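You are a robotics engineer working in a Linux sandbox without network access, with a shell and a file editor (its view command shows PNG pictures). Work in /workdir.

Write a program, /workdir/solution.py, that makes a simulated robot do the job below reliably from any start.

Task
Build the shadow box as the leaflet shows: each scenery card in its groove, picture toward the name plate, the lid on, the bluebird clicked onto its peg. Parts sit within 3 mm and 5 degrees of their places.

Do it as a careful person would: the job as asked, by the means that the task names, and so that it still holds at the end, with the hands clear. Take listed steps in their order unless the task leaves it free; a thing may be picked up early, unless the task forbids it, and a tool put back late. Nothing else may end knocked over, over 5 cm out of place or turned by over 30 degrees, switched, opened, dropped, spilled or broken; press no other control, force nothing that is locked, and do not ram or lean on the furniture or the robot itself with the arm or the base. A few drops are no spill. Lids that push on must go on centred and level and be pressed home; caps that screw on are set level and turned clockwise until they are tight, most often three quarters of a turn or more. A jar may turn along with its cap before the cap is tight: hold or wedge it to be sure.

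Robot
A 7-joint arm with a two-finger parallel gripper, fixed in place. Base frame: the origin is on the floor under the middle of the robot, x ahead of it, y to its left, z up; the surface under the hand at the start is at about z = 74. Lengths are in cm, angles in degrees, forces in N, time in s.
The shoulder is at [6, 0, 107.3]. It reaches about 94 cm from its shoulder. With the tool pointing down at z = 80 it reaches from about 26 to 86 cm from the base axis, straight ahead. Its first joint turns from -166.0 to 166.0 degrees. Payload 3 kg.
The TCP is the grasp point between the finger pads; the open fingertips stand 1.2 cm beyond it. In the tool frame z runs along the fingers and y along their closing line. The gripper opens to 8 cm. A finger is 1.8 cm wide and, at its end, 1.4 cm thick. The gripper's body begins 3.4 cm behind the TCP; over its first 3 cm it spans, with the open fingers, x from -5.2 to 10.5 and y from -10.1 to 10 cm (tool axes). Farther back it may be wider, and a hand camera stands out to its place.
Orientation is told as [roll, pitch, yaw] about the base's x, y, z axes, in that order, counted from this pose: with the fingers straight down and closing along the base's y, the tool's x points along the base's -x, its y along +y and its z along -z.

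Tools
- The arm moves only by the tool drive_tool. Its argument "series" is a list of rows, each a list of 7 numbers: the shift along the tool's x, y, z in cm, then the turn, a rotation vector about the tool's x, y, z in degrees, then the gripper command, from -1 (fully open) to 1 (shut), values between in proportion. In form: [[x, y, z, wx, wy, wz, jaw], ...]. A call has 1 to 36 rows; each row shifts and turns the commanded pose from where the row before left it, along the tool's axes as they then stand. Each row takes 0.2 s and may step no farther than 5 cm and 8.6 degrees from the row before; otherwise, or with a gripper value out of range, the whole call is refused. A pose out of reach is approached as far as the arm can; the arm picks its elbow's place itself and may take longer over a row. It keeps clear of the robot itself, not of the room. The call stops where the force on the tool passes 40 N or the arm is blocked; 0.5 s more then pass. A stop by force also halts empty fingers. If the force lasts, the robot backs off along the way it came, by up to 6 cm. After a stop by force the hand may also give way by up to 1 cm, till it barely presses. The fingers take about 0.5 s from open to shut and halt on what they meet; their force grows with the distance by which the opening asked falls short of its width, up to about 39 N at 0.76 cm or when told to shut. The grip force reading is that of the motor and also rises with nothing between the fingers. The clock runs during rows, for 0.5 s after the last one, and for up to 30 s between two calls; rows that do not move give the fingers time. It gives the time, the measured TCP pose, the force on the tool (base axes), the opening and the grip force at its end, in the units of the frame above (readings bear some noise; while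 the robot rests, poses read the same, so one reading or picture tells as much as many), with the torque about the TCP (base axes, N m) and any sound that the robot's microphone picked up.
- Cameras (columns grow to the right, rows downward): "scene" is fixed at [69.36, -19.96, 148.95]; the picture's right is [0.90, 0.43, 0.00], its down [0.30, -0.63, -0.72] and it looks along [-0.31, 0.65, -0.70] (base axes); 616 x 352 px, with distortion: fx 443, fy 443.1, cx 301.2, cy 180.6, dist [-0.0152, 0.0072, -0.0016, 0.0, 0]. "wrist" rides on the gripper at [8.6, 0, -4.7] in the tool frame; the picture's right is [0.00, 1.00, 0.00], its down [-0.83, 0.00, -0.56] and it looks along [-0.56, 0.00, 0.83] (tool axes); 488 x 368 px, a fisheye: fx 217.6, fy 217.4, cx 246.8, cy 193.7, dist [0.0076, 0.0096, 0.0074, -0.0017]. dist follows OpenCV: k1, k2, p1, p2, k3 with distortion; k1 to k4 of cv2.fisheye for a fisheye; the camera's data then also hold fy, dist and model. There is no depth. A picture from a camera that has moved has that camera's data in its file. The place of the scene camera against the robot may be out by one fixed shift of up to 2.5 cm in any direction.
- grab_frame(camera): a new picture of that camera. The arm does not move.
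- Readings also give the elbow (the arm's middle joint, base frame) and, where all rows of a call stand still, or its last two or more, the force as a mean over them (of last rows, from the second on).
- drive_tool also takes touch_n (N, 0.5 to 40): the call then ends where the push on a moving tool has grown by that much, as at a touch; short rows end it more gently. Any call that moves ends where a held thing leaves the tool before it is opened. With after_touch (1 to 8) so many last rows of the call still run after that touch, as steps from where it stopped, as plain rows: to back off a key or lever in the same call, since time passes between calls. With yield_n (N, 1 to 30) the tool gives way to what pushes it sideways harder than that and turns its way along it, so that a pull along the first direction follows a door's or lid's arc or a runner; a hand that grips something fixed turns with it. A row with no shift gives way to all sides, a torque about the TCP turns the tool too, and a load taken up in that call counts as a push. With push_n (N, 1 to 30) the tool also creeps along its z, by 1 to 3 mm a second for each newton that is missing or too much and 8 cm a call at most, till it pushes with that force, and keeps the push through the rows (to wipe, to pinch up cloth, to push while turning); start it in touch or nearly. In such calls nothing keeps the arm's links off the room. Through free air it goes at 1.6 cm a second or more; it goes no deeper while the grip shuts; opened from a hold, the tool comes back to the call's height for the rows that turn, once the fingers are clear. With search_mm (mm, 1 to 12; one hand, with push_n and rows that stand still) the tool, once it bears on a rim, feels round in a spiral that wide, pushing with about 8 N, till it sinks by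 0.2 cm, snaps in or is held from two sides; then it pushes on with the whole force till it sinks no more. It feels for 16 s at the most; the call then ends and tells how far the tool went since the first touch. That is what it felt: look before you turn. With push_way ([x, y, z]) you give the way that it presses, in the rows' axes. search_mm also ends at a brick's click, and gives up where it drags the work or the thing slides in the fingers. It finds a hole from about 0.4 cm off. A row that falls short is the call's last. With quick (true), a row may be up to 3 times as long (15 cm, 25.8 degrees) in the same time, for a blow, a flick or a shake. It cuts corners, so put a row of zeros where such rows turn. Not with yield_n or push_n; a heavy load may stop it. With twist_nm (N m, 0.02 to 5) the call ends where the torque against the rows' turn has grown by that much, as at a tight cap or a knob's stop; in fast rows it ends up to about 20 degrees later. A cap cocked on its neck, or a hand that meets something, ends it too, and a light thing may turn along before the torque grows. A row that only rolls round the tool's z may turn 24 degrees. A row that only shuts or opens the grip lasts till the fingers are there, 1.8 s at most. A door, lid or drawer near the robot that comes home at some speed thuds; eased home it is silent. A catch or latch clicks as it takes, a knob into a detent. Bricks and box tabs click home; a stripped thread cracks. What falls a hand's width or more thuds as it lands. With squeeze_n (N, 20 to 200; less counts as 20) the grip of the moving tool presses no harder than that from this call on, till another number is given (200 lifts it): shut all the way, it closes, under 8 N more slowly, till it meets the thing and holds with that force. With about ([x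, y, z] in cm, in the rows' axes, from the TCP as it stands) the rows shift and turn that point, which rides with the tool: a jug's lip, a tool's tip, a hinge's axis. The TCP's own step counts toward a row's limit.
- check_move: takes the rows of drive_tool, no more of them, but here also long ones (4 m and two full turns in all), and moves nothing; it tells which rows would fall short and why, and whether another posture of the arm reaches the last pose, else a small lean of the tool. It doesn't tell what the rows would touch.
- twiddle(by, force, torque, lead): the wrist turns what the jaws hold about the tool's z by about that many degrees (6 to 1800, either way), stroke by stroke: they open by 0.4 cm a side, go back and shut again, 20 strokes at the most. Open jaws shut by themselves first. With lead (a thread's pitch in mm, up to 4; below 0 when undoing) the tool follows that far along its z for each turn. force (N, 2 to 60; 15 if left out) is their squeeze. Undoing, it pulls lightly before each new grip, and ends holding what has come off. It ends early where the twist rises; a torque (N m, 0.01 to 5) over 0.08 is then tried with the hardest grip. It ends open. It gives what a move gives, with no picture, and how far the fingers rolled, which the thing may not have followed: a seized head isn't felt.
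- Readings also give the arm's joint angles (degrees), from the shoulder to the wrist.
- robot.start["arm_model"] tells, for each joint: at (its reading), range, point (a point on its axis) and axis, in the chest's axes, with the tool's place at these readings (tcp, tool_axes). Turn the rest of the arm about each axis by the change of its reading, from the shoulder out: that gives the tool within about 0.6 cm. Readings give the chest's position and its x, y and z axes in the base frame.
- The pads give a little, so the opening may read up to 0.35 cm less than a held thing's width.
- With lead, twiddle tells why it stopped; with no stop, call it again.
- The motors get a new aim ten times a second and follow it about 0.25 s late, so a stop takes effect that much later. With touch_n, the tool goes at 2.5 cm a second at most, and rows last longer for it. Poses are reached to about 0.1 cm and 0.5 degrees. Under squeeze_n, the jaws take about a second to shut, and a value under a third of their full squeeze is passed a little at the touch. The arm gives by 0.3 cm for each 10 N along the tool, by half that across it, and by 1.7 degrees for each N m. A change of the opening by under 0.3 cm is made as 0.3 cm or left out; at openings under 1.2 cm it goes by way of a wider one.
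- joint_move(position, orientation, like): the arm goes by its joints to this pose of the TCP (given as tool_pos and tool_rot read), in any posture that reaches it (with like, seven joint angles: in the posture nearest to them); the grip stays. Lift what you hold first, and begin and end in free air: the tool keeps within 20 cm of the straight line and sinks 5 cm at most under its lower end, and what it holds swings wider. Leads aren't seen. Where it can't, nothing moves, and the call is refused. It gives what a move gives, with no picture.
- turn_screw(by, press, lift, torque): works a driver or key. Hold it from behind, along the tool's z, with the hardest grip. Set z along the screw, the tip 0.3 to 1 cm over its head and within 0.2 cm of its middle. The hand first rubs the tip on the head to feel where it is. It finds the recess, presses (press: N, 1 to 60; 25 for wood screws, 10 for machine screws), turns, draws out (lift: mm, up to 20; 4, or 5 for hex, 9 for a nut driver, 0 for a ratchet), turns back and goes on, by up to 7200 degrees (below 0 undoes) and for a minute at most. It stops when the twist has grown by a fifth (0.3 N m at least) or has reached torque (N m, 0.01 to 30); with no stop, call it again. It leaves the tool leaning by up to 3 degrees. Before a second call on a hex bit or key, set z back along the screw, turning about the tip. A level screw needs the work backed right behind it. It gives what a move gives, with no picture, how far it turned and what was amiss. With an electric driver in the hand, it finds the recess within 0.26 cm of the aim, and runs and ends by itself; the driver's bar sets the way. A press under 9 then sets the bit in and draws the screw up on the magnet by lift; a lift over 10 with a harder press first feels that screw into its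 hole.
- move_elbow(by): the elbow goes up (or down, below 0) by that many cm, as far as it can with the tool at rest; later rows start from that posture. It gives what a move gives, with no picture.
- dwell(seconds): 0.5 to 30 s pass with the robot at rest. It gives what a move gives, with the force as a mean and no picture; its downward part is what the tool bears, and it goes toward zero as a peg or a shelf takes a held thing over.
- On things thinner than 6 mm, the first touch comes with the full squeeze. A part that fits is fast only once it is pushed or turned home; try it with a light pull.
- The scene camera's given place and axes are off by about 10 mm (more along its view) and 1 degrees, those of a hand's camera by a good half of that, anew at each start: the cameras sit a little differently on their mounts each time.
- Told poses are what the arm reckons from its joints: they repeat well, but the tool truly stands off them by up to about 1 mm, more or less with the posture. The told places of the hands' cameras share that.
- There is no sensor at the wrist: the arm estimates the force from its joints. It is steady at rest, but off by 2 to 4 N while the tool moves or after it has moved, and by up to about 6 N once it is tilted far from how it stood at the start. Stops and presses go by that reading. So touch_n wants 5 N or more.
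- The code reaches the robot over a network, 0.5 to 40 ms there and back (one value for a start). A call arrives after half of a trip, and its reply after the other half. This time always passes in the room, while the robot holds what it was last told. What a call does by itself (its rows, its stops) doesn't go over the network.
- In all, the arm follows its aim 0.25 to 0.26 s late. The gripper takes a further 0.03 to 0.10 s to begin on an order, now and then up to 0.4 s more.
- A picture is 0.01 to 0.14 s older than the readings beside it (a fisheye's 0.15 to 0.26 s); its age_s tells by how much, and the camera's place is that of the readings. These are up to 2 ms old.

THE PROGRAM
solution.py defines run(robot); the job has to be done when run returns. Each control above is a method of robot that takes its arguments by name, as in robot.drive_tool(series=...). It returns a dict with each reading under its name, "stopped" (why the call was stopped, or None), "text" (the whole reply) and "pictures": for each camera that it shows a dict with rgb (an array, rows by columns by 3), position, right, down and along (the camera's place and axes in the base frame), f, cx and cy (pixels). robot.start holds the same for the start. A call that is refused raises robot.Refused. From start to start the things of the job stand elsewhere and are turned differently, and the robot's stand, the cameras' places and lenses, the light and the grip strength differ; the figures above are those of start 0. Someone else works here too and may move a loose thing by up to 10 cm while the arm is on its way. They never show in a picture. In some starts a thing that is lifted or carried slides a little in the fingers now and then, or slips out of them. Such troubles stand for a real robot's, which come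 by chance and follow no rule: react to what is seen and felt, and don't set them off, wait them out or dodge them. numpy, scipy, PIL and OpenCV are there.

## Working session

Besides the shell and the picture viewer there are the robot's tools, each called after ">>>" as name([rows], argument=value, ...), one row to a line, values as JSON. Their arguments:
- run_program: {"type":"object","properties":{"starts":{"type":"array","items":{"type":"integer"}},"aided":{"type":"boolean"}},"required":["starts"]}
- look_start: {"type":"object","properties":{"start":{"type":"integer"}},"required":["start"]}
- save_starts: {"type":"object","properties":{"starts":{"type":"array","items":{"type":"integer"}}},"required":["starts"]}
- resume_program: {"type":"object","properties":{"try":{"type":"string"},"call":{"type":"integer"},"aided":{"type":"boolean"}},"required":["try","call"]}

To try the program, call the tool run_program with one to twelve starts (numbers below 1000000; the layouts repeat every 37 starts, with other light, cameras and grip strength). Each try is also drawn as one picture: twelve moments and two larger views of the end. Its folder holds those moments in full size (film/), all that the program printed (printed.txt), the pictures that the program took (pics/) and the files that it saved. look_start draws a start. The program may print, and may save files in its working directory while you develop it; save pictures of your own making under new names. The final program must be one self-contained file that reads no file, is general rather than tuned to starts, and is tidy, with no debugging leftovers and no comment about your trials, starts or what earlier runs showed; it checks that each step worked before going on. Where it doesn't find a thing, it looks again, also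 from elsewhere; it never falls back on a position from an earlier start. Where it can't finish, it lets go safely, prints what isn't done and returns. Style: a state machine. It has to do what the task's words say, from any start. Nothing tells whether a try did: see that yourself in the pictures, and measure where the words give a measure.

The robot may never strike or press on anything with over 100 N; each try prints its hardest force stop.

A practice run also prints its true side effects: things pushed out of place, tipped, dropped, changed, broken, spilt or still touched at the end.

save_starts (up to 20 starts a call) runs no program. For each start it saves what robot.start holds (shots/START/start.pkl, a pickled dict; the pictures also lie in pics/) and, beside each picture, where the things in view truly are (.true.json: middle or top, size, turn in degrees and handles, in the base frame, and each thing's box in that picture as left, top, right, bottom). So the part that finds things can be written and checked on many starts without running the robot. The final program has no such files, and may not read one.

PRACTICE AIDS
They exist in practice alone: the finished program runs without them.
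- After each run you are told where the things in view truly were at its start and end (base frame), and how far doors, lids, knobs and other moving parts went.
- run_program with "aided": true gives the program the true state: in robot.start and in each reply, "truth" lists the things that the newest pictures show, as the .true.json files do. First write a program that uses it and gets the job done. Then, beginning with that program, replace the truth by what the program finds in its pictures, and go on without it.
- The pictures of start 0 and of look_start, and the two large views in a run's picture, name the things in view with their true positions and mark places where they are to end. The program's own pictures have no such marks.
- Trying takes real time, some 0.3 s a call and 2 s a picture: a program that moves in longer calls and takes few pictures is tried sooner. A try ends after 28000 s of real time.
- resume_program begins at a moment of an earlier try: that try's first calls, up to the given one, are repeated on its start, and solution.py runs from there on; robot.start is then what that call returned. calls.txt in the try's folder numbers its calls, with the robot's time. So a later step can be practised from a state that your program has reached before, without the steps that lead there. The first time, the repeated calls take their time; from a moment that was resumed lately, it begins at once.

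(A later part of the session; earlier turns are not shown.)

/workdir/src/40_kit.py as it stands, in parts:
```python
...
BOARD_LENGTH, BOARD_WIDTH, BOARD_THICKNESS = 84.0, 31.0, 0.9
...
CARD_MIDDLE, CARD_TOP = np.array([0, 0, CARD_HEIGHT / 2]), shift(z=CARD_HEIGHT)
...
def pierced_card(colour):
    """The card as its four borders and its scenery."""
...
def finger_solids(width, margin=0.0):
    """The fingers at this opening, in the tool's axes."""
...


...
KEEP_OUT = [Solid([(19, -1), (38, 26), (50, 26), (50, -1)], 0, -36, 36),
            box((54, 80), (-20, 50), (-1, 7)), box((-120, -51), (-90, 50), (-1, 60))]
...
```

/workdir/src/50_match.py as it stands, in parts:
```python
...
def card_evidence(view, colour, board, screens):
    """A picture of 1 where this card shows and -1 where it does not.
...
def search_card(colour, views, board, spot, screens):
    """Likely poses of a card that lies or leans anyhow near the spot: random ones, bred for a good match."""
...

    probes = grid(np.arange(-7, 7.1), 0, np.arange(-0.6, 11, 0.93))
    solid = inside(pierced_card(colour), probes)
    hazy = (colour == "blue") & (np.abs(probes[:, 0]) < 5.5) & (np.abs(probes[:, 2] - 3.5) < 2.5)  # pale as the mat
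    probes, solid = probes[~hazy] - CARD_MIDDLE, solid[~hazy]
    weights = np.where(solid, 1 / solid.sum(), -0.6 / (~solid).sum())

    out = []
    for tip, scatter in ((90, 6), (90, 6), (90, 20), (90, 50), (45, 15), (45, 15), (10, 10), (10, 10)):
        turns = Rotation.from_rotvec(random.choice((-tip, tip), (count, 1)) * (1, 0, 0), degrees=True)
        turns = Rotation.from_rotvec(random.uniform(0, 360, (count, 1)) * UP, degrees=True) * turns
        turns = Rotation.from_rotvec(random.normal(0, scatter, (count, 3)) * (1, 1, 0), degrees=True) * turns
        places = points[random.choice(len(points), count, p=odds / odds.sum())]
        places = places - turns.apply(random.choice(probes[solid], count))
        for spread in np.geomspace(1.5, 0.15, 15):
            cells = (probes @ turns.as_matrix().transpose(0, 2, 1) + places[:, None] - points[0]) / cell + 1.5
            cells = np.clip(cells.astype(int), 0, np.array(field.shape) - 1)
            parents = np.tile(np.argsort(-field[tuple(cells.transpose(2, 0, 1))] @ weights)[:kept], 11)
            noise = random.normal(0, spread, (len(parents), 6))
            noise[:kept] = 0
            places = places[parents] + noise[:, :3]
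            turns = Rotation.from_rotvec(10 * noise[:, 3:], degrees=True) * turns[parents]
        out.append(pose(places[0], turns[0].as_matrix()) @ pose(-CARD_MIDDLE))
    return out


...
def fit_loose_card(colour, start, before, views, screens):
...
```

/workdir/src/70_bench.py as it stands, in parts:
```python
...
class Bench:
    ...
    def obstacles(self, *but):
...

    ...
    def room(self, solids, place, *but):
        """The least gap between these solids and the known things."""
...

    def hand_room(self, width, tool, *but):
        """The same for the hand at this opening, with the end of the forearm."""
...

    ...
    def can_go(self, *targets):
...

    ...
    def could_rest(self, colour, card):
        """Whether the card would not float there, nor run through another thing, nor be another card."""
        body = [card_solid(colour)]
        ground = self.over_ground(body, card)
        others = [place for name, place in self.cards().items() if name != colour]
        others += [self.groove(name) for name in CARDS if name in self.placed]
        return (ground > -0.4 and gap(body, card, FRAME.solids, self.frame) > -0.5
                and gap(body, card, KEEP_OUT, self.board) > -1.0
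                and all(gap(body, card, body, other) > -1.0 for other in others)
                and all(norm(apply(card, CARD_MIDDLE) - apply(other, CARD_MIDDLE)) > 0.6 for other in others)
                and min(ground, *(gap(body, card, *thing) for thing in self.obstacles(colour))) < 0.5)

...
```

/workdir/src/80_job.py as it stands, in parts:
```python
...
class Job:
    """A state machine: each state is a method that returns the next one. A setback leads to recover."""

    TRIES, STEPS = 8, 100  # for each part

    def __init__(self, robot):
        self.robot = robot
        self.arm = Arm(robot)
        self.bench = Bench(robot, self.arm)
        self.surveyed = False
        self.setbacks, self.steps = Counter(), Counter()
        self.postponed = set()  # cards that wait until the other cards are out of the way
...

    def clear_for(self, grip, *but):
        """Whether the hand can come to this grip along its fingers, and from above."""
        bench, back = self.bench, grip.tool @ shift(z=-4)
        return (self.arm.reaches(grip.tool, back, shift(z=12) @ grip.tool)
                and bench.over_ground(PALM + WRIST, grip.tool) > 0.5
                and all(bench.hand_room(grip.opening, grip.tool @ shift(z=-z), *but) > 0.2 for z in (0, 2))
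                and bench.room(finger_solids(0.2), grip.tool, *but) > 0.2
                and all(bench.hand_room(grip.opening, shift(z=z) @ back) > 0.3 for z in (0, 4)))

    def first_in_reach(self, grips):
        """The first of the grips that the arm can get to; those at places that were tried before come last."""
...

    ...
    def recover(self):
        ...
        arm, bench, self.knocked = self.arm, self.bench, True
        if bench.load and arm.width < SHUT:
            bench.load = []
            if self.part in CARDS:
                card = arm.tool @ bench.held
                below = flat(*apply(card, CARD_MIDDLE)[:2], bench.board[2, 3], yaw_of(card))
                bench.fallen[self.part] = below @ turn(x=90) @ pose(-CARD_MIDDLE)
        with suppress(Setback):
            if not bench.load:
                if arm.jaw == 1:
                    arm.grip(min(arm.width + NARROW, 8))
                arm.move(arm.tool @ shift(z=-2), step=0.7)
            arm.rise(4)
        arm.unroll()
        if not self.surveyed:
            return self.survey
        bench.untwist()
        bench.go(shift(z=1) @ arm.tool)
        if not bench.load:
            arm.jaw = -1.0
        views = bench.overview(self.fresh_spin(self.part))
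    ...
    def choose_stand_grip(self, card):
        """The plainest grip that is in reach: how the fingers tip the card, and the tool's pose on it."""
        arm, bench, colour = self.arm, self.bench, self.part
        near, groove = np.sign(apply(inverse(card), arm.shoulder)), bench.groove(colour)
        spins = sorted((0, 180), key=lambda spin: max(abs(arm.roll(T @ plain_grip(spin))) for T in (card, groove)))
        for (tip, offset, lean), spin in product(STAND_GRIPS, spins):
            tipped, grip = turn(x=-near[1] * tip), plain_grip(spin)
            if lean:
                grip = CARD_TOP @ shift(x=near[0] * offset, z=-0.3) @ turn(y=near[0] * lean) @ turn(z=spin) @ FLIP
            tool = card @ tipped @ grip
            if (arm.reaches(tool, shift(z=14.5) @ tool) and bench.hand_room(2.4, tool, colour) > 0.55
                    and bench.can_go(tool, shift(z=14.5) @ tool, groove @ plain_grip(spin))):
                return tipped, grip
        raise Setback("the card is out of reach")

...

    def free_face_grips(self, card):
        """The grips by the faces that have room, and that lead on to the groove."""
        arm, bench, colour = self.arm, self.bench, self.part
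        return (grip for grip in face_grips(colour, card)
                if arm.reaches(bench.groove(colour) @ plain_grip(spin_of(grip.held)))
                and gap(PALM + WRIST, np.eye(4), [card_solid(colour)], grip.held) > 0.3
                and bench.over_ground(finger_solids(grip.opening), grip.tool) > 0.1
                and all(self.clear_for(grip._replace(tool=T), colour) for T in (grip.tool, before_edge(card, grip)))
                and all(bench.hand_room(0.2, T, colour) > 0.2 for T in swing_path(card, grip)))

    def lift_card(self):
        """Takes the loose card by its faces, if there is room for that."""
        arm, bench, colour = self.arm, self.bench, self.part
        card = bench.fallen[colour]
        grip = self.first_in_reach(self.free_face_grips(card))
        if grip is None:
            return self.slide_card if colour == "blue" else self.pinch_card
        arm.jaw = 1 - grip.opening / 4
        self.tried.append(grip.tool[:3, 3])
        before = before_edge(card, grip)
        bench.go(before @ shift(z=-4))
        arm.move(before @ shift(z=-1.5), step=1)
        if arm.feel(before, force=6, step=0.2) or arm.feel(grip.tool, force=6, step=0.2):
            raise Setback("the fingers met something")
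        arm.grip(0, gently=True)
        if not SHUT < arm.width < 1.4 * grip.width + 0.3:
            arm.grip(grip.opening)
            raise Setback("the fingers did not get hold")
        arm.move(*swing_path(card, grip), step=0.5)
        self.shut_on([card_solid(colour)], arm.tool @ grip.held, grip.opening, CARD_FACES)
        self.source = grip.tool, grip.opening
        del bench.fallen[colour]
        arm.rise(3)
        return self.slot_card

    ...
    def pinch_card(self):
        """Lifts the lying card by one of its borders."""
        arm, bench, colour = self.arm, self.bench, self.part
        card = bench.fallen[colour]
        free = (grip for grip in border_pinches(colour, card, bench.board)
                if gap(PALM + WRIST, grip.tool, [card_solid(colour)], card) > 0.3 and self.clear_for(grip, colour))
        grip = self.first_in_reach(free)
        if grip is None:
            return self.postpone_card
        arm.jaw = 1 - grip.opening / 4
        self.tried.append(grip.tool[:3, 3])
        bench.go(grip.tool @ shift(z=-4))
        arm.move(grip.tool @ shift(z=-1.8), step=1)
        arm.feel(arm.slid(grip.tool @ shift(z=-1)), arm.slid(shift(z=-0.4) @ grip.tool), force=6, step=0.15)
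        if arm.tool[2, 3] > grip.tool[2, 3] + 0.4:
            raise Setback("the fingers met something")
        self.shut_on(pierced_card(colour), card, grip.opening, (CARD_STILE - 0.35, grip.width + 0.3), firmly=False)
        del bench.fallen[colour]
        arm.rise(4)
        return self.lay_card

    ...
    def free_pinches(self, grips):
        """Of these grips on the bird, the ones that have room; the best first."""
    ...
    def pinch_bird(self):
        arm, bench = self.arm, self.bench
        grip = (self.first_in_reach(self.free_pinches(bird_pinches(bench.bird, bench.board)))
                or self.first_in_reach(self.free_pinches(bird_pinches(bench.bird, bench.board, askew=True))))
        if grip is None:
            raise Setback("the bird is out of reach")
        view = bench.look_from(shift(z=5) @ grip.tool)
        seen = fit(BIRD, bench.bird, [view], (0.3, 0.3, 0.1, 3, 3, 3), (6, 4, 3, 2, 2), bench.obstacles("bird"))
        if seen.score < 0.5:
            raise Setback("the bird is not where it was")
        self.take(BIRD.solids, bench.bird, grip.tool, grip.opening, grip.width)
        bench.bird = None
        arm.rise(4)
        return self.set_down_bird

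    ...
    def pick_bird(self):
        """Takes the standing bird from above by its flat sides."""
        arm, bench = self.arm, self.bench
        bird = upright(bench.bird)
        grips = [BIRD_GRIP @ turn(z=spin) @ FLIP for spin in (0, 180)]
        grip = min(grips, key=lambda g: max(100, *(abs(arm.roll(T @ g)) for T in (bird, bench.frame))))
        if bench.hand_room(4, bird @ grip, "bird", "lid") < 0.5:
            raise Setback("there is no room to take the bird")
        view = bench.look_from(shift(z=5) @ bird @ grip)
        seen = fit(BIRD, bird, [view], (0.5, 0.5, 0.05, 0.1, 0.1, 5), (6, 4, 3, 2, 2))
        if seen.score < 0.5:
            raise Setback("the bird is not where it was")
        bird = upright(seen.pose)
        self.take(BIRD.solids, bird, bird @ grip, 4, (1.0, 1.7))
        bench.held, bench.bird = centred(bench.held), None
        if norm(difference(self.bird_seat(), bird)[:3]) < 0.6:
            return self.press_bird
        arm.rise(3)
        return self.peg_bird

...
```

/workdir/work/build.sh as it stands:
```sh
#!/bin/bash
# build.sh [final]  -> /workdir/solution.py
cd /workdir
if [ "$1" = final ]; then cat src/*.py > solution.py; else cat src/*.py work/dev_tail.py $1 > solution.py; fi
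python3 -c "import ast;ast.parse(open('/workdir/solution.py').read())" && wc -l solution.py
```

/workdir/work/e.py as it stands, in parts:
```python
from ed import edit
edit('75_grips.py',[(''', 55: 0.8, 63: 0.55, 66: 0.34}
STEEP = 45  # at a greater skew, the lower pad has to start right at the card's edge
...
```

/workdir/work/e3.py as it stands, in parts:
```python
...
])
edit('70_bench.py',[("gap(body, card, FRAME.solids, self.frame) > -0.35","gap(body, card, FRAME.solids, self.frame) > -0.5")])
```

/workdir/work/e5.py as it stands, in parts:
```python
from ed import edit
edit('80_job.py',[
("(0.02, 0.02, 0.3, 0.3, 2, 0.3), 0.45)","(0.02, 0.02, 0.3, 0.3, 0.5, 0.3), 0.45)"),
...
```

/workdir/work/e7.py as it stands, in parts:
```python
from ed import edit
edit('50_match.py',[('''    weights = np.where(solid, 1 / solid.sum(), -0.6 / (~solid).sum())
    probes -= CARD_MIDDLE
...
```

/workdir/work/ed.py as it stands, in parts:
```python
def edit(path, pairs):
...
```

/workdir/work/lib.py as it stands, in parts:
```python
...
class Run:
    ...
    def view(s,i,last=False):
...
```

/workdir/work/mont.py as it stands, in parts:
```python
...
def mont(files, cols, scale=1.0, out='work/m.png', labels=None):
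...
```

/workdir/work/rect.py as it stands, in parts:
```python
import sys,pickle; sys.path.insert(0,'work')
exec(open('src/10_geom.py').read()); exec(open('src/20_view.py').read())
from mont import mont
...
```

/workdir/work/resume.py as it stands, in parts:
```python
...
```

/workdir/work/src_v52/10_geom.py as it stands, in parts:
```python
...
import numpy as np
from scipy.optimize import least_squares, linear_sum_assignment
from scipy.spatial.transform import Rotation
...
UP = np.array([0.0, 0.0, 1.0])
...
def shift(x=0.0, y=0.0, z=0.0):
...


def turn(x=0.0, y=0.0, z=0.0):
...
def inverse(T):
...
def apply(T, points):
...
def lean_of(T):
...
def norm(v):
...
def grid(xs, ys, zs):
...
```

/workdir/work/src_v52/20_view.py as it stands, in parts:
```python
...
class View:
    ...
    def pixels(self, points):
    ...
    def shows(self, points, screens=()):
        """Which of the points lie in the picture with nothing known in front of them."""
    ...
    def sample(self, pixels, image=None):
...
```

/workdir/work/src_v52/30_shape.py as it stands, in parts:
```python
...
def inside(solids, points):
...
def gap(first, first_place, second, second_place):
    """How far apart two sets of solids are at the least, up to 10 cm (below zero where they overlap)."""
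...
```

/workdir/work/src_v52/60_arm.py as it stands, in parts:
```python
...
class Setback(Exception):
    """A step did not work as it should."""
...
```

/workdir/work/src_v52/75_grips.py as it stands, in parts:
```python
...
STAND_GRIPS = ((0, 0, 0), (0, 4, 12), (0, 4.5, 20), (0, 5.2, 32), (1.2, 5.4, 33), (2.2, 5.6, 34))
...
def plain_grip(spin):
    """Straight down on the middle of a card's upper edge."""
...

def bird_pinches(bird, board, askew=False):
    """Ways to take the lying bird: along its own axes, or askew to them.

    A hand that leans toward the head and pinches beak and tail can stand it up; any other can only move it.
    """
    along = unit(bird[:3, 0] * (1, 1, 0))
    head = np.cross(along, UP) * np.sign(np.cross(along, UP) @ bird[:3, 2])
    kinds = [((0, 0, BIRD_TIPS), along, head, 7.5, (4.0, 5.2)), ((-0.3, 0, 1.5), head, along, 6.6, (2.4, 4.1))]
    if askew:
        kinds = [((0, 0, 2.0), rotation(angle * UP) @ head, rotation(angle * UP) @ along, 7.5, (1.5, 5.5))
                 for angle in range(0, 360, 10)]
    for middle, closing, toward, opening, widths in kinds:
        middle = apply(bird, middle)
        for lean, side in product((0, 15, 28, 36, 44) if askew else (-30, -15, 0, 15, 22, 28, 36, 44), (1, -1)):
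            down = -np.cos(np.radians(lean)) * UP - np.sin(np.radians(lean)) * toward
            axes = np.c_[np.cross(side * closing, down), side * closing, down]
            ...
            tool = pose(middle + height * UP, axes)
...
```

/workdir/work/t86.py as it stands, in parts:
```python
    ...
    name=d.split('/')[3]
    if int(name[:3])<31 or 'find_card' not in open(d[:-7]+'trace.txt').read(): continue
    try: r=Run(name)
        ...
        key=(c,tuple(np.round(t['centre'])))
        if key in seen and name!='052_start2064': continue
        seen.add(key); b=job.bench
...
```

```bash
cd /workdir/work; cat > e1.py <<'E'
from ed import edit
edit('50_match.py',[
("""    for tip, scatter in ((90, 6), (90, 6), (90, 20), (90, 50), (45, 15), (45, 15), (10, 10), (10, 10)):
        turns = Rotation.from_rotvec(random.choice((-tip, tip), (count, 1)) * (1, 0, 0), degrees=True)
""","""    for tip, scatter, edges in ((90, 6, 1), (90, 6, 1), (90, 20, 1), (90, 50, 1), (45, 15, 1), (45, 15, 1), (45, 15, 4),
                                (10, 10, 1), (10, 10, 1), (10, 10, 4), (10, 10, 4)):
        turns = Rotation.from_rotvec(random.integers(edges, size=(count, 1)) * (0, 90, 0), degrees=True)
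        turns = Rotation.from_rotvec(random.choice((-tip, tip), (count, 1)) * (1, 0, 0), degrees=True) * turns
"""),
])
edit('70_bench.py',[
('''        """Whether the card would not float there, nor run through another thing, nor be another card."""''',
 '''        """Whether the card would not float there, nor run through a thing, nor be another card or the leaflet."""'''),
("""                and gap(body, card, KEEP_OUT, self.board) > -1.0
""","""                and gap(body, card, KEEP_OUT, self.board) > -1.0
                and (abs(card[2, 1]) > 0.95 or apply(inverse(self.board) @ card, CARD_MIDDLE)[1] < BOARD_WIDTH / 2 + 2)
"""),
])
edit('80_job.py',[
("TRIES, STEPS = 8, 100","TRIES, STEPS = 12, 150"),
('''    def clear_for(self, grip, *but):
        """Whether the hand can come to this grip along its fingers, and from above."""
        bench, back = self.bench, grip.tool @ shift(z=-4)
''','''    def clear_for(self, grip, spare=0.2):
        """Whether the hand can come to this grip on the loose card along its fingers, and from above."""
        bench, back = self.bench, grip.tool @ shift(z=-4)
'''),
("""grip.tool @ shift(z=-z), *but) > 0.2 for z in (0, 2))
                and bench.room(finger_solids(0.2), grip.tool, *but) > 0.2
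                and all(bench.hand_room(grip.opening, shift(z=z) @ back) > 0.3 for z in (0, 4)))""",
"""grip.tool @ shift(z=-z), self.part) > spare for z in (0, 2))
                and bench.room(finger_solids(0.2), grip.tool, self.part) > 0.2
                and all(bench.hand_room(grip.opening, shift(z=z) @ back) > spare + 0.1 for z in (0, 4)))"""),
("def free_face_grips(self, card):","def free_face_grips(self, card, spare=0.2):"),
("self.clear_for(grip._replace(tool=T), colour) for T","self.clear_for(grip._replace(tool=T), spare) for T"),
("bench.hand_room(0.2, T, colour) > 0.2 for T in swing_path","bench.hand_room(0.2, T, colour) > spare for T in swing_path"),
("self.clear_for(grip, colour))","self.clear_for(grip))"),
("""        grip = self.first_in_reach(self.free_face_grips(card))
        if grip is None:
""","""        grip = self.first_in_reach(self.free_face_grips(card))
        if grip is None and not (self.tried and bench.waiting):
            grip = self.first_in_reach(self.free_face_grips(card, spare=-0.1))
        if grip is None:
"""),
("""        if not bench.load:
            arm.jaw = -1.0
        views = bench.overview""","""        if not bench.load:
            arm.jaw = -1.0
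        if not (bench.load or self.unchecked):
            self.postponed.clear()
        views = bench.overview"""),
("""        for (tip, offset, lean), spin in product(STAND_GRIPS, spins):
""","""        for side, (tip, offset, lean), spin in product((near[0], -near[0]), STAND_GRIPS, spins):
"""),
("shift(x=near[0] * offset, z=-0.3) @ turn(y=near[0] * lean)","shift(x=side * offset, z=-0.3) @ turn(y=side * lean)"),
("""                    and bench.can_go(tool, shift(z=14.5) @ tool, groove @ plain_grip(spin))):""",
"""                    and bench.room(finger_solids(0.2), tool, colour) > 0.2
                    and bench.can_go(tool, shift(z=14.5) @ tool, groove @ plain_grip(spin))):"""),
("""        grip = (self.first_in_reach(self.free_pinches(bird_pinches(bench.bird, bench.board)))
                or self.first_in_reach(self.free_pinches(bird_pinches(bench.bird, bench.board, askew=True))))
        if grip is None:
""","""        for askew in (False, True) if lean_of(bench.bird) > 20 else (True,):
            if grip := self.first_in_reach(self.free_pinches(bird_pinches(bench.bird, bench.board, askew))):
                break
        else:
"""),
("""            raise Setback("there is no room to take the bird")
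""","""            return self.pinch_bird
"""),
])
edit('75_grips.py',[
("7.5, (1.5, 5.5))","7.5, (1.0, 5.5))"),
("def bird_pinches(bird, board, askew=False):\n    \"\"\"Ways to take the lying bird: along its own axes, or askew to them.","def bird_pinches(bird, board, askew=False):\n    \"\"\"Ways to take the bird: along its own axes if it lies, or askew to them."),
("head = np.cross(along, UP) * np.sign(np.cross(along, UP) @ bird[:3, 2])","head = np.cross(along, UP) * np.copysign(1, np.cross(along, UP) @ bird[:3, 2])"),
])
E
python3 e1.py; python3 -V; grep -n "clear_for" ../src/*.py | cut -c1-140
sed -i "s/if int(name\[:3\])<31 or/if int(name[:3])<31 or name[:3] in ('034','035','036','046','047') or/; s/and name!='052_start2064'//" t86.py; python3 t86.py | tail -2;  (python3 t87.py 0 > o0.txt &  python3 t87.py 1 > o1.txt; wait); sort -n o0.txt o1.txt > new.txt; grep -c OK new.txt; grep "BAD\|055" new.txt
```

```text
Python 3.13.15
../src/80_job.py:106:    def clear_for(self, grip, spare=0.2):
../src/80_job.py:376:                and all(self.clear_for(grip._replace(tool=T), spare) for T in (grip.tool, before_edge(card, grip)))
../src/80_job.py:464:                if gap(PALM + WRIST, grip.tool, [card_solid(colour)], card) > 0.3 and self.clear_for(grip))
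37
Counter({'blue': 17, 'green': 6, 'purple': 4, 'yellow': 4, 'brown': 2, 'red': 2, 'teal': 2})
28
1 031_start16 17 brown BAD 14.0 0.55 off 15 lean 3 
2 031_start16 26 red BAD 23.0 0.43 off 22 lean 3 
5 031_start5 5 blue BAD 17.1 0.49 off 6 lean 46 
6 031_start9 27 purple BAD 2.3 0.0 off 2 lean 0 
7 032_start13 27 red BAD 0.8 0.47 off 0 lean 7 
9 033_start9 6 blue BAD 6.7 0.0 off 7 lean 90 
26 055_start11 24 yellow OK  0.2 0.81 off 7 lean 99 
27 055_start14 7 purple BAD 84.9 0.29 off 77 lean 1 
28 055_start18 12 teal OK  0.0 0.89 off 2 lean 89 [ 54. 124. 132.]
29 055_start18 32 teal OK  0.1 0.88 off 0 lean 90 [ 45. 125. 134.]
30 055_start21 15 green OK  0.1 0.93 off 6 lean 89 [ 79. 110.  57.]
31 055_start21 26 yellow OK  0.2 0.69 off 0 lean 179 
32 055_start21 31 green OK  0.1 0.51 off 0 lean 90 [30. 51. 15.]
33 055_start25 19 yellow BAD 1.2 0.48 off 5 lean 2 
34 055_start3 18 brown BAD 9.7 0.0 off 10 lean 90 
35 055_start33 21 yellow OK  0.2 0.69 off 5 lean 0 
36 055_start8 9 purple OK  0.1 0.91 off 5 lean 24 [ 90.  67. 120.]
```

```bash
cd /workdir/work; cat > t92.py <<'E'
from lib import *
cases=pickle.load(open('cases.pkl','rb')); ims=[]
for n in map(int,sys.argv[1:]):
    name,k,c,centre,b,V=cases[n]
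    for v in V: v.rgb=np.float32(v.rgb)
    scr=b.obstacles(*b.fallen,'stands','lid','bird'); spot=apply(b.fallen[c],CARD_MIDDLE)
    out=search_card(c,V,b.board,spot,scr)
    print(name,c,'search err',[round(norm(apply(T,CARD_MIDDLE)-centre),1) for T in out])
    for T in out:
        if norm(apply(T,CARD_MIDDLE)-centre)<3:
            s=fit_loose_card(c,T,b.fallen[c],V,scr); print('   fit err %.1f score %.2f n %d'%(norm(apply(s.pose,CARD_MIDDLE)-centre),s.score,s.count),b.could_rest(c,s.pose))
    for v in V:
        u=v.pixels(centre[None])[0].astype(int); u=np.clip(u,(90,75),(398,293)); e=card_evidence(v,c,b.board,scr)
        ims.append(cv2.resize(cv2.cvtColor(np.uint8(127+127*e),cv2.COLOR_GRAY2BGR)[u[1]-75:u[1]+75,u[0]-90:u[0]+90],None,fx=1.5,fy=1.5))
mont(ims,3,1.0,'/workdir/work/a.png',['']*12)
E
python3 t92.py 34 5
```

```text
055_start3 brown search err [20.8, 20.9, 14.1, 17.6, 18.6, 15.4, 9.7, 14.6, 15.4, 4.2, 13.5]
031_start5 blue search err [17.0, 16.6, 13.8, 16.5, 17.3, 16.8, 17.2, 18.7, 18.7, 17.2, 18.9]
```

View /workdir/work/a.png

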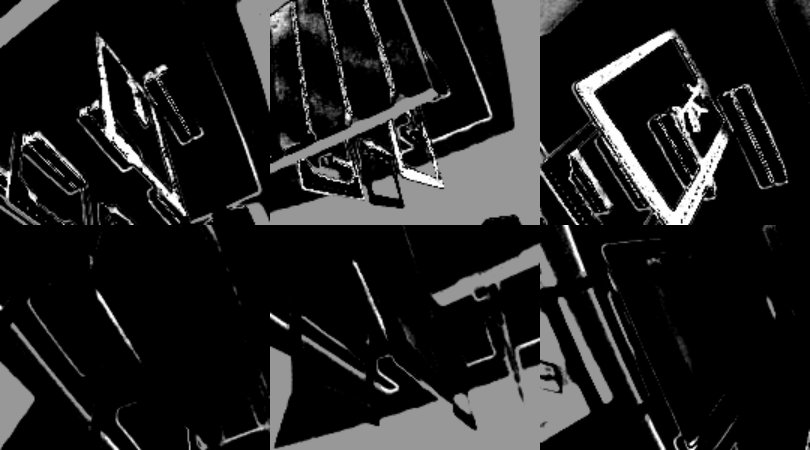

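```bash
cd /workdir/work; sed -i "s/ or name\[:3\] in ('034','035','036','046','047') or/ or name[:3] in ('034','035','036') or/" t86.py; python3 t86.py | tail -2; cat > t93.py <<'E'
from lib import *
from scipy.ndimage import gaussian_filter
def votes_of(colour,views,board,spot,screens):
    cell=0.5; span, levels = np.arange(-22, 22, cell), np.arange(-1.5, 15, cell)
    points = grid(span, span, levels) + (*spot[:2], board[2, 3])
    votes = np.mean([view.sample(view.pixels(points), card_evidence(view, colour, board, screens)) * view.shows(points, screens) for view in views], axis=0)
    votes[np.any(np.abs(apply(inverse(board), points)[:, :2]) > (52, 22), axis=1)] = 0
    return points,votes,len(span)
def search(colour,points,votes,n,seed,variant):
    cell, count, kept, random = 0.5, 3000, 80, np.random.default_rng(seed)
    field = np.pad(votes.reshape(n, n, -1).transpose(1, 0, 2), 1)
    soft=[gaussian_filter(np.maximum(field-0.2,0),s) for s in (2,1)]
    soft2=[gaussian_filter(np.maximum(field+0.2,0)**2,s) for s in (1.5,0.8)]
    odds = np.exp(8 * votes.astype(float))
    probes = grid(np.arange(-7, 7.1), 0, np.arange(-0.6, 11, 0.93))
    solid = inside(pierced_card(colour), probes)
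    hazy = (colour == "blue") & (np.abs(probes[:, 0]) < 5.5) & (np.abs(probes[:, 2] - 3.5) < 2.5)
    probes, solid = probes[~hazy] - CARD_MIDDLE, solid[~hazy]
    weights = np.where(solid, 1 / solid.sum(), -0.6 / (~solid).sum())
    out = []
    for j,(tip, scatter, edges) in enumerate(((90, 6, 1), (90, 6, 1), (90, 20, 1), (90, 50, 1), (45, 15, 1), (45, 15, 1), (45, 15, 4),(10, 10, 1), (10, 10, 1), (10, 10, 4), (10, 10, 4))):
        turns = Rotation.from_rotvec(random.integers(edges, size=(count, 1)) * (0, 90, 0), degrees=True)
        turns = Rotation.from_rotvec(random.choice((-tip, tip), (count, 1)) * (1, 0, 0), degrees=True) * turns
        turns = Rotation.from_rotvec(random.uniform(0, 360, (count, 1)) * UP, degrees=True) * turns
        turns = Rotation.from_rotvec(random.normal(0, scatter, (count, 3)) * (1, 1, 0), degrees=True) * turns
        places = points[random.choice(len(points), count, p=odds / odds.sum())]
        places = places - turns.apply(random.choice(probes[solid], count))
        for g,spread in enumerate(np.geomspace(1.5, 0.15, 15)):
            F=field
            if variant==1 and g<9: F=soft[g>=4]
            if variant==2 and g<9: F=soft2[g>=4]
            if variant==3 and g<8: F=soft[1]
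            cells = (probes @ turns.as_matrix().transpose(0, 2, 1) + places[:, None] - points[0]) / cell + 1.5
            cells = np.clip(cells.astype(int), 0, np.array(field.shape) - 1)
            parents = np.tile(np.argsort(-F[tuple(cells.transpose(2, 0, 1))] @ weights)[:kept], 11)
            noise = random.normal(0, spread, (len(parents), 6)); noise[:kept] = 0
            places = places[parents] + noise[:, :3]
            turns = Rotation.from_rotvec(10 * noise[:, 3:], degrees=True) * turns[parents]
        out.append(places[0])
    return np.array(out)
cases=pickle.load(open('cases.pkl','rb'))
for n,(name,k,c,centre,b,V) in enumerate(cases):
    if n%2!=int(sys.argv[1]): continue
    for v in V: v.rgb=np.float32(v.rgb)
    spot=apply(b.fallen[c],CARD_MIDDLE)
    if norm(spot-centre)>14: continue
    P,vo,m=votes_of(c,V,b.board,spot,b.obstacles(*b.fallen,'stands','lid','bird'))
    print(n,name,c,*[sum(int((np.linalg.norm(search(c,P,vo,m,seed,var)-centre,axis=1)<1.2).sum()) for seed in (0,1)) for var in range(4)],flush=True)
E
(python3 t93.py 0 > o0.txt &  python3 t93.py 1 > o1.txt; wait); sort -n o0.txt o1.txt > s.txt; awk '{for(i=4;i<=7;i++){s[i]+=$i; z[i]+=($i<2)}} END{print NR,s[4],s[5],s[6],s[7],"few:",z[4],z[5],z[6],z[7]}' s.txt; awk '$4<4||$5<4||$6<4||$7<4' s.txt | cut -d' ' -f1,3- | tr '\n' ';'
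```

```text
54
Counter({'blue': 30, 'green': 9, 'purple': 4, 'yellow': 4, 'teal': 3, 'brown': 2, 'red': 2})
51 651 573 556 598 few: 15 15 16 13
0 blue 0 0 0 0;5 blue 0 0 0 0;6 purple 0 8 0 8;7 red 0 0 0 0;9 blue 2 1 4 2;16 blue 9 0 1 0;18 blue 9 0 0 0;20 blue 0 0 0 0;25 blue 0 0 0 0;26 blue 0 0 0 0;28 blue 0 13 0 17;30 blue 0 8 0 7;36 blue 16 7 3 10;40 teal 0 0 3 0;48 yellow 0 0 0 0;49 green 0 0 0 0;50 yellow 0 0 0 0;51 brown 0 1 0 2;52 yellow 0 0 0 0;
```

```bash
cd /workdir/work; sed -e 's/cell, count, kept, random = 0.5, 3000, 80/cell, count, kept, random = 0.5, 15000, 160/' -e 's/if n%2!=int(sys.argv\[1\]): continue/if n not in ((6,9,16,18,28),(30,36,40,51,5))[int(sys.argv[1])]: continue/' -e 's/for var in range(4)/for var in (0,3)/' t93.py > t94.py; time (python3 t94.py 0 > o0.txt &  python3 t94.py 1 > o1.txt; wait); sort -n o0.txt o1.txt | cut -d' ' -f1,3- | tr '\n' ';'
```

```text
5 blue 0 0;6 purple 1 7;9 blue 2 5;16 blue 15 1;18 blue 10 0;28 blue 3 18;30 blue 0 8;36 blue 16 10;40 teal 0 0;51 brown 0 4;
real	1m38.199s
user	2m55.345s
sys	0m12.777s
```

```bash
cd /workdir/work; head -24 ../src/10_geom.py | grep -n "import"; cat > e1.py <<'E'
from ed import edit
edit('50_match.py',[
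("cell, count, kept, random = 0.5, 3000, 80,","cell, count, kept, random = 0.5, 10000, 120,"),
("""    odds = np.exp(8 * votes.astype(float))
""","""    blurred = gaussian_filter(np.maximum(field - 0.2, 0), 1)  # thin borders are easier to hit in this one
    odds = np.exp(8 * votes.astype(float))
"""),
("""    for tip, scatter, edges in ((90, 6, 1), (90, 6, 1), (90, 20, 1), (90, 50, 1), (45, 15, 1), (45, 15, 1), (45, 15, 4),
                                (10, 10, 1), (10, 10, 1), (10, 10, 4), (10, 10, 4)):
""","""    kinds = (90, 6, 1), (90, 20, 1), (90, 50, 1), (45, 15, 1), (45, 15, 4), (10, 10, 1), (10, 10, 4)
    for (tip, scatter, edges), rough in product(kinds, (field, blurred)):
"""),
("""            parents = np.tile(np.argsort(-field[tuple(cells.transpose(2, 0, 1))] @ weights)[:kept], 11)
""","""            matches = (rough if spread > 0.45 else field)[tuple(cells.transpose(2, 0, 1))] @ weights
            parents = np.tile(np.argsort(-matches)[:kept], 11)
"""),
])
edit('10_geom.py',[("from scipy.optimize import","from scipy.ndimage import gaussian_filter\nfrom scipy.optimize import")])
E
python3 e1.py; time (python3 t87.py 0 > o0.txt &  python3 t87.py 1 > o1.txt; wait); sort -n o0.txt o1.txt > new.txt; grep -c OK new.txt; grep "BAD" new.txt | cut -d' ' -f1,2,4,6- | tr '\n' ';'; python3 resume.py 055_start8 9
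```

```text
7:from collections import Counter, namedtuple
8:from contextlib import suppress
9:from functools import lru_cache
10:from itertools import islice, product
12:import cv2
13:import numpy as np
14:from scipy.optimize import least_squares, linear_sum_assignment
15:from scipy.spatial.transform import Rotation
47
1 031_start16 brown 14.0 0.55 off 15 lean 3 ;2 031_start16 red 23.0 0.43 off 22 lean 3 ;5 031_start5 blue 17.1 0.44 off 6 lean 45 ;7 032_start13 red 0.8 0.47 off 0 lean 7 ;9 033_start9 blue 6.7 0.0 off 7 lean 90 ;44 055_start14 purple 78.7 0.3 off 77 lean 2 ;50 055_start25 yellow 1.2 0.48 off 5 lean 2 ;2542 solution.py
try 055_start8 call 74 find_card
real	4m15.992s
user	8m7.180s
sys	0m16.742s
```

>>> resume_program(try="055_start8", call=74, aided=true)

```text
start 8: the program ran to its end; ended at 605 s after 261 calls; force stops 0; side effects: none; picture: runs/056_start8/film.png
truly, at the start (base frame, cm): shadow box frame middle [34.2, 50.7, 80.7], turned -47.0 degrees; blue scenery card middle [18.2, 82.8, 79.9], turned -47.0 degrees; purple scenery card middle [18.7, 61.5, 79.9], turned -47.0 degrees; teal scenery card middle [7.9, 73.3, 79.9], turned -47.0 degrees; green scenery card middle [29.0, 71.0, 79.9], turned -47.0 degrees; brown scenery card middle [13.4, 56.7, 79.9], turned -47.0 degrees; yellow scenery card middle [13.0, 78.1, 79.9], turned -47.0 degrees; red scenery card middle [23.7, 66.1, 79.9], turned -47.0 degrees; shadow box lid middle [46.1, 34.1, 77.1], turned -58.0 degrees; wooden bluebird middle [59.5, 21.0, 75.9], turned 143.0 degrees; shadow box project board middle [33.8, 50.3, 75.2], turned -47.0 degrees
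truly, at the end (base frame, cm): shadow box frame middle [34.5, 50.6, 80.7], turned -47.0 degrees; blue scenery card middle [40.4, 56.1, 81.5], turned -47.0 degrees; purple scenery card middle [38.7, 54.5, 81.5], turned -47.0 degrees; teal scenery card middle [36.8, 52.9, 81.5], turned -47.0 degrees; green scenery card middle [35.1, 51.3, 81.5], turned -47.0 degrees; brown scenery card middle [33.4, 49.6, 81.5], turned -47.0 degrees; yellow scenery card middle [31.6, 48.0, 81.5], turned -47.0 degrees; red scenery card middle [29.8, 46.4, 81.5], turned -47.0 degrees; shadow box lid middle [35.2, 51.2, 88.0], turned -47.0 degrees; wooden bluebird middle [35.2, 51.2, 91.1], turned -47.0 degrees; shadow box project board middle [33.8, 50.3, 75.2], turned -47.0 degrees; shadow box leaflet middle [57.9, 71.7, 87.3], turned -36.0 degrees
The shadow box is built.
SETBACKS [] heard [('seek<peg_bird', 'snap')]
cpu 56 s, calls 335, views 58
```

```bash
cd /workdir; grep "^==" runs/055_start33/trace.txt | grep "find_bird" | tr '\n' ';'; grep "^==" runs/055_start25/trace.txt | grep "find_bird" | tr '\n' ';'
```

```text
== [32] find_bird bird @255;== [35] find_bird bird @275;== [39] find_bird bird @299;== [43] find_bird bird @323;== [46] find_bird bird @337;== [49] find_bird bird @351;== [52] find_bird bird @365;== [55] find_bird bird @379;== [58] find_bird bird @393;== [28] find_bird bird @229;== [31] find_bird bird @249;== [34] find_bird bird @271;== [38] find_bird bird @295;== [41] find_bird bird @309;== [43] find_bird bird @338;== [46] find_bird bird @352;== [49] find_bird bird @366;== [52] find_bird bird @380;== [55] find_bird bird @394;
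```

```bash
cd /workdir; python3 work/resume.py 055_start25 31
```

```text
2542 solution.py
try 055_start25 call 249 find_bird
```

>>> resume_program(try="055_start25", call=249, aided=true)

```text
start 25: the program ran to its end; ended at 512 s after 51 calls; force stops 0; side effects: none; picture: runs/057_start25/film.png
truly, at the start (base frame, cm): shadow box frame middle [35.9, 29.2, 80.7], turned -57.0 degrees; blue scenery card middle [21.9, 67.3, 79.9], turned -42.0 degrees; purple scenery card middle [24.4, 46.2, 79.9], turned -42.0 degrees; teal scenery card middle [12.5, 56.9, 79.9], turned -42.0 degrees; green scenery card middle [33.8, 56.6, 79.9], turned -42.0 degrees; brown scenery card middle [19.7, 40.9, 79.9], turned -42.0 degrees; yellow scenery card middle [17.2, 62.1, 79.9], turned -42.0 degrees; red scenery card middle [29.0, 51.3, 79.9], turned -42.0 degrees; shadow box lid middle [57.5, 23.9, 77.1], turned -42.0 degrees; wooden bluebird middle [52.8, 6.5, 75.9], turned -176.0 degrees; shadow box project board middle [40.6, 36.4, 75.2], turned -42.0 degrees
truly, at the end (base frame, cm): shadow box frame middle [35.9, 29.2, 80.7], turned -57.0 degrees; blue scenery card middle [42.7, 33.6, 81.5], turned -57.0 degrees; purple scenery card middle [40.6, 32.4, 81.5], turned -57.0 degrees; teal scenery card middle [38.6, 31.1, 81.5], turned -57.0 degrees; green scenery card middle [36.6, 29.8, 81.5], turned -57.0 degrees; brown scenery card middle [34.6, 28.5, 81.5], turned -57.0 degrees; yellow scenery card middle [32.6, 27.2, 81.5], turned -57.0 degrees; red scenery card middle [30.6, 25.8, 81.5], turned -57.0 degrees; shadow box lid middle [36.6, 29.7, 88.0], turned -58.0 degrees; wooden bluebird middle [36.6, 29.7, 91.1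], turned -58.0 degrees; shadow box project board middle [40.6, 36.5, 75.2], turned -42.0 degrees
The shadow box is built.
SETBACKS [] heard [('feel<peg_bird', 'snap')]
cpu 6 s, calls 300, views 11
```

```bash
cd /workdir && cat work/build.sh && awk 'length>120' src/*.py | head && wc -l src/*.py && ls runs | tail -5
```

```text
#!/bin/bash
# build.sh [final]  -> /workdir/solution.py
cd /workdir
if [ "$1" = final ]; then cat src/*.py > solution.py; else cat src/*.py work/dev_tail.py $1 > solution.py; fi
python3 -c "import ast;ast.parse(open('/workdir/solution.py').read())" && wc -l solution.py
    edges = [middle @ shift(y=-margin) @ turn(z=yaw) for margin in np.arange(1, 14, 0.1) for yaw in np.arange(-8, 8, 0.4)]
    97 src/10_geom.py
    98 src/20_view.py
   134 src/30_shape.py
   190 src/40_kit.py
   337 src/50_match.py
   201 src/60_arm.py
   410 src/70_bench.py
   212 src/75_grips.py
   764 src/80_job.py
  2443 total
055_start3
055_start33
055_start8
056_start8
057_start25
```

```bash
cd /workdir && cp -r src work/src_v57 && work/build.sh final && python3 work/unused.py; awk 'length>120' solution.py | head; grep -n "print(" solution.py
```

```text
2443 solution.py
once: []
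    edges = [middle @ shift(y=-margin) @ turn(z=yaw) for margin in np.arange(1, 14, 0.1) for yaw in np.arange(-8, 8, 0.4)]
1714:                print(f"{task}: {trouble}")
1719:        print("Not done: " + ", ".join(missing) if missing else "The shadow box is built.")
```

```bash
cd /workdir && grep -n "edges = \[middle" -B14 -A22 src/70_bench.py
```

```text
(no output)
```

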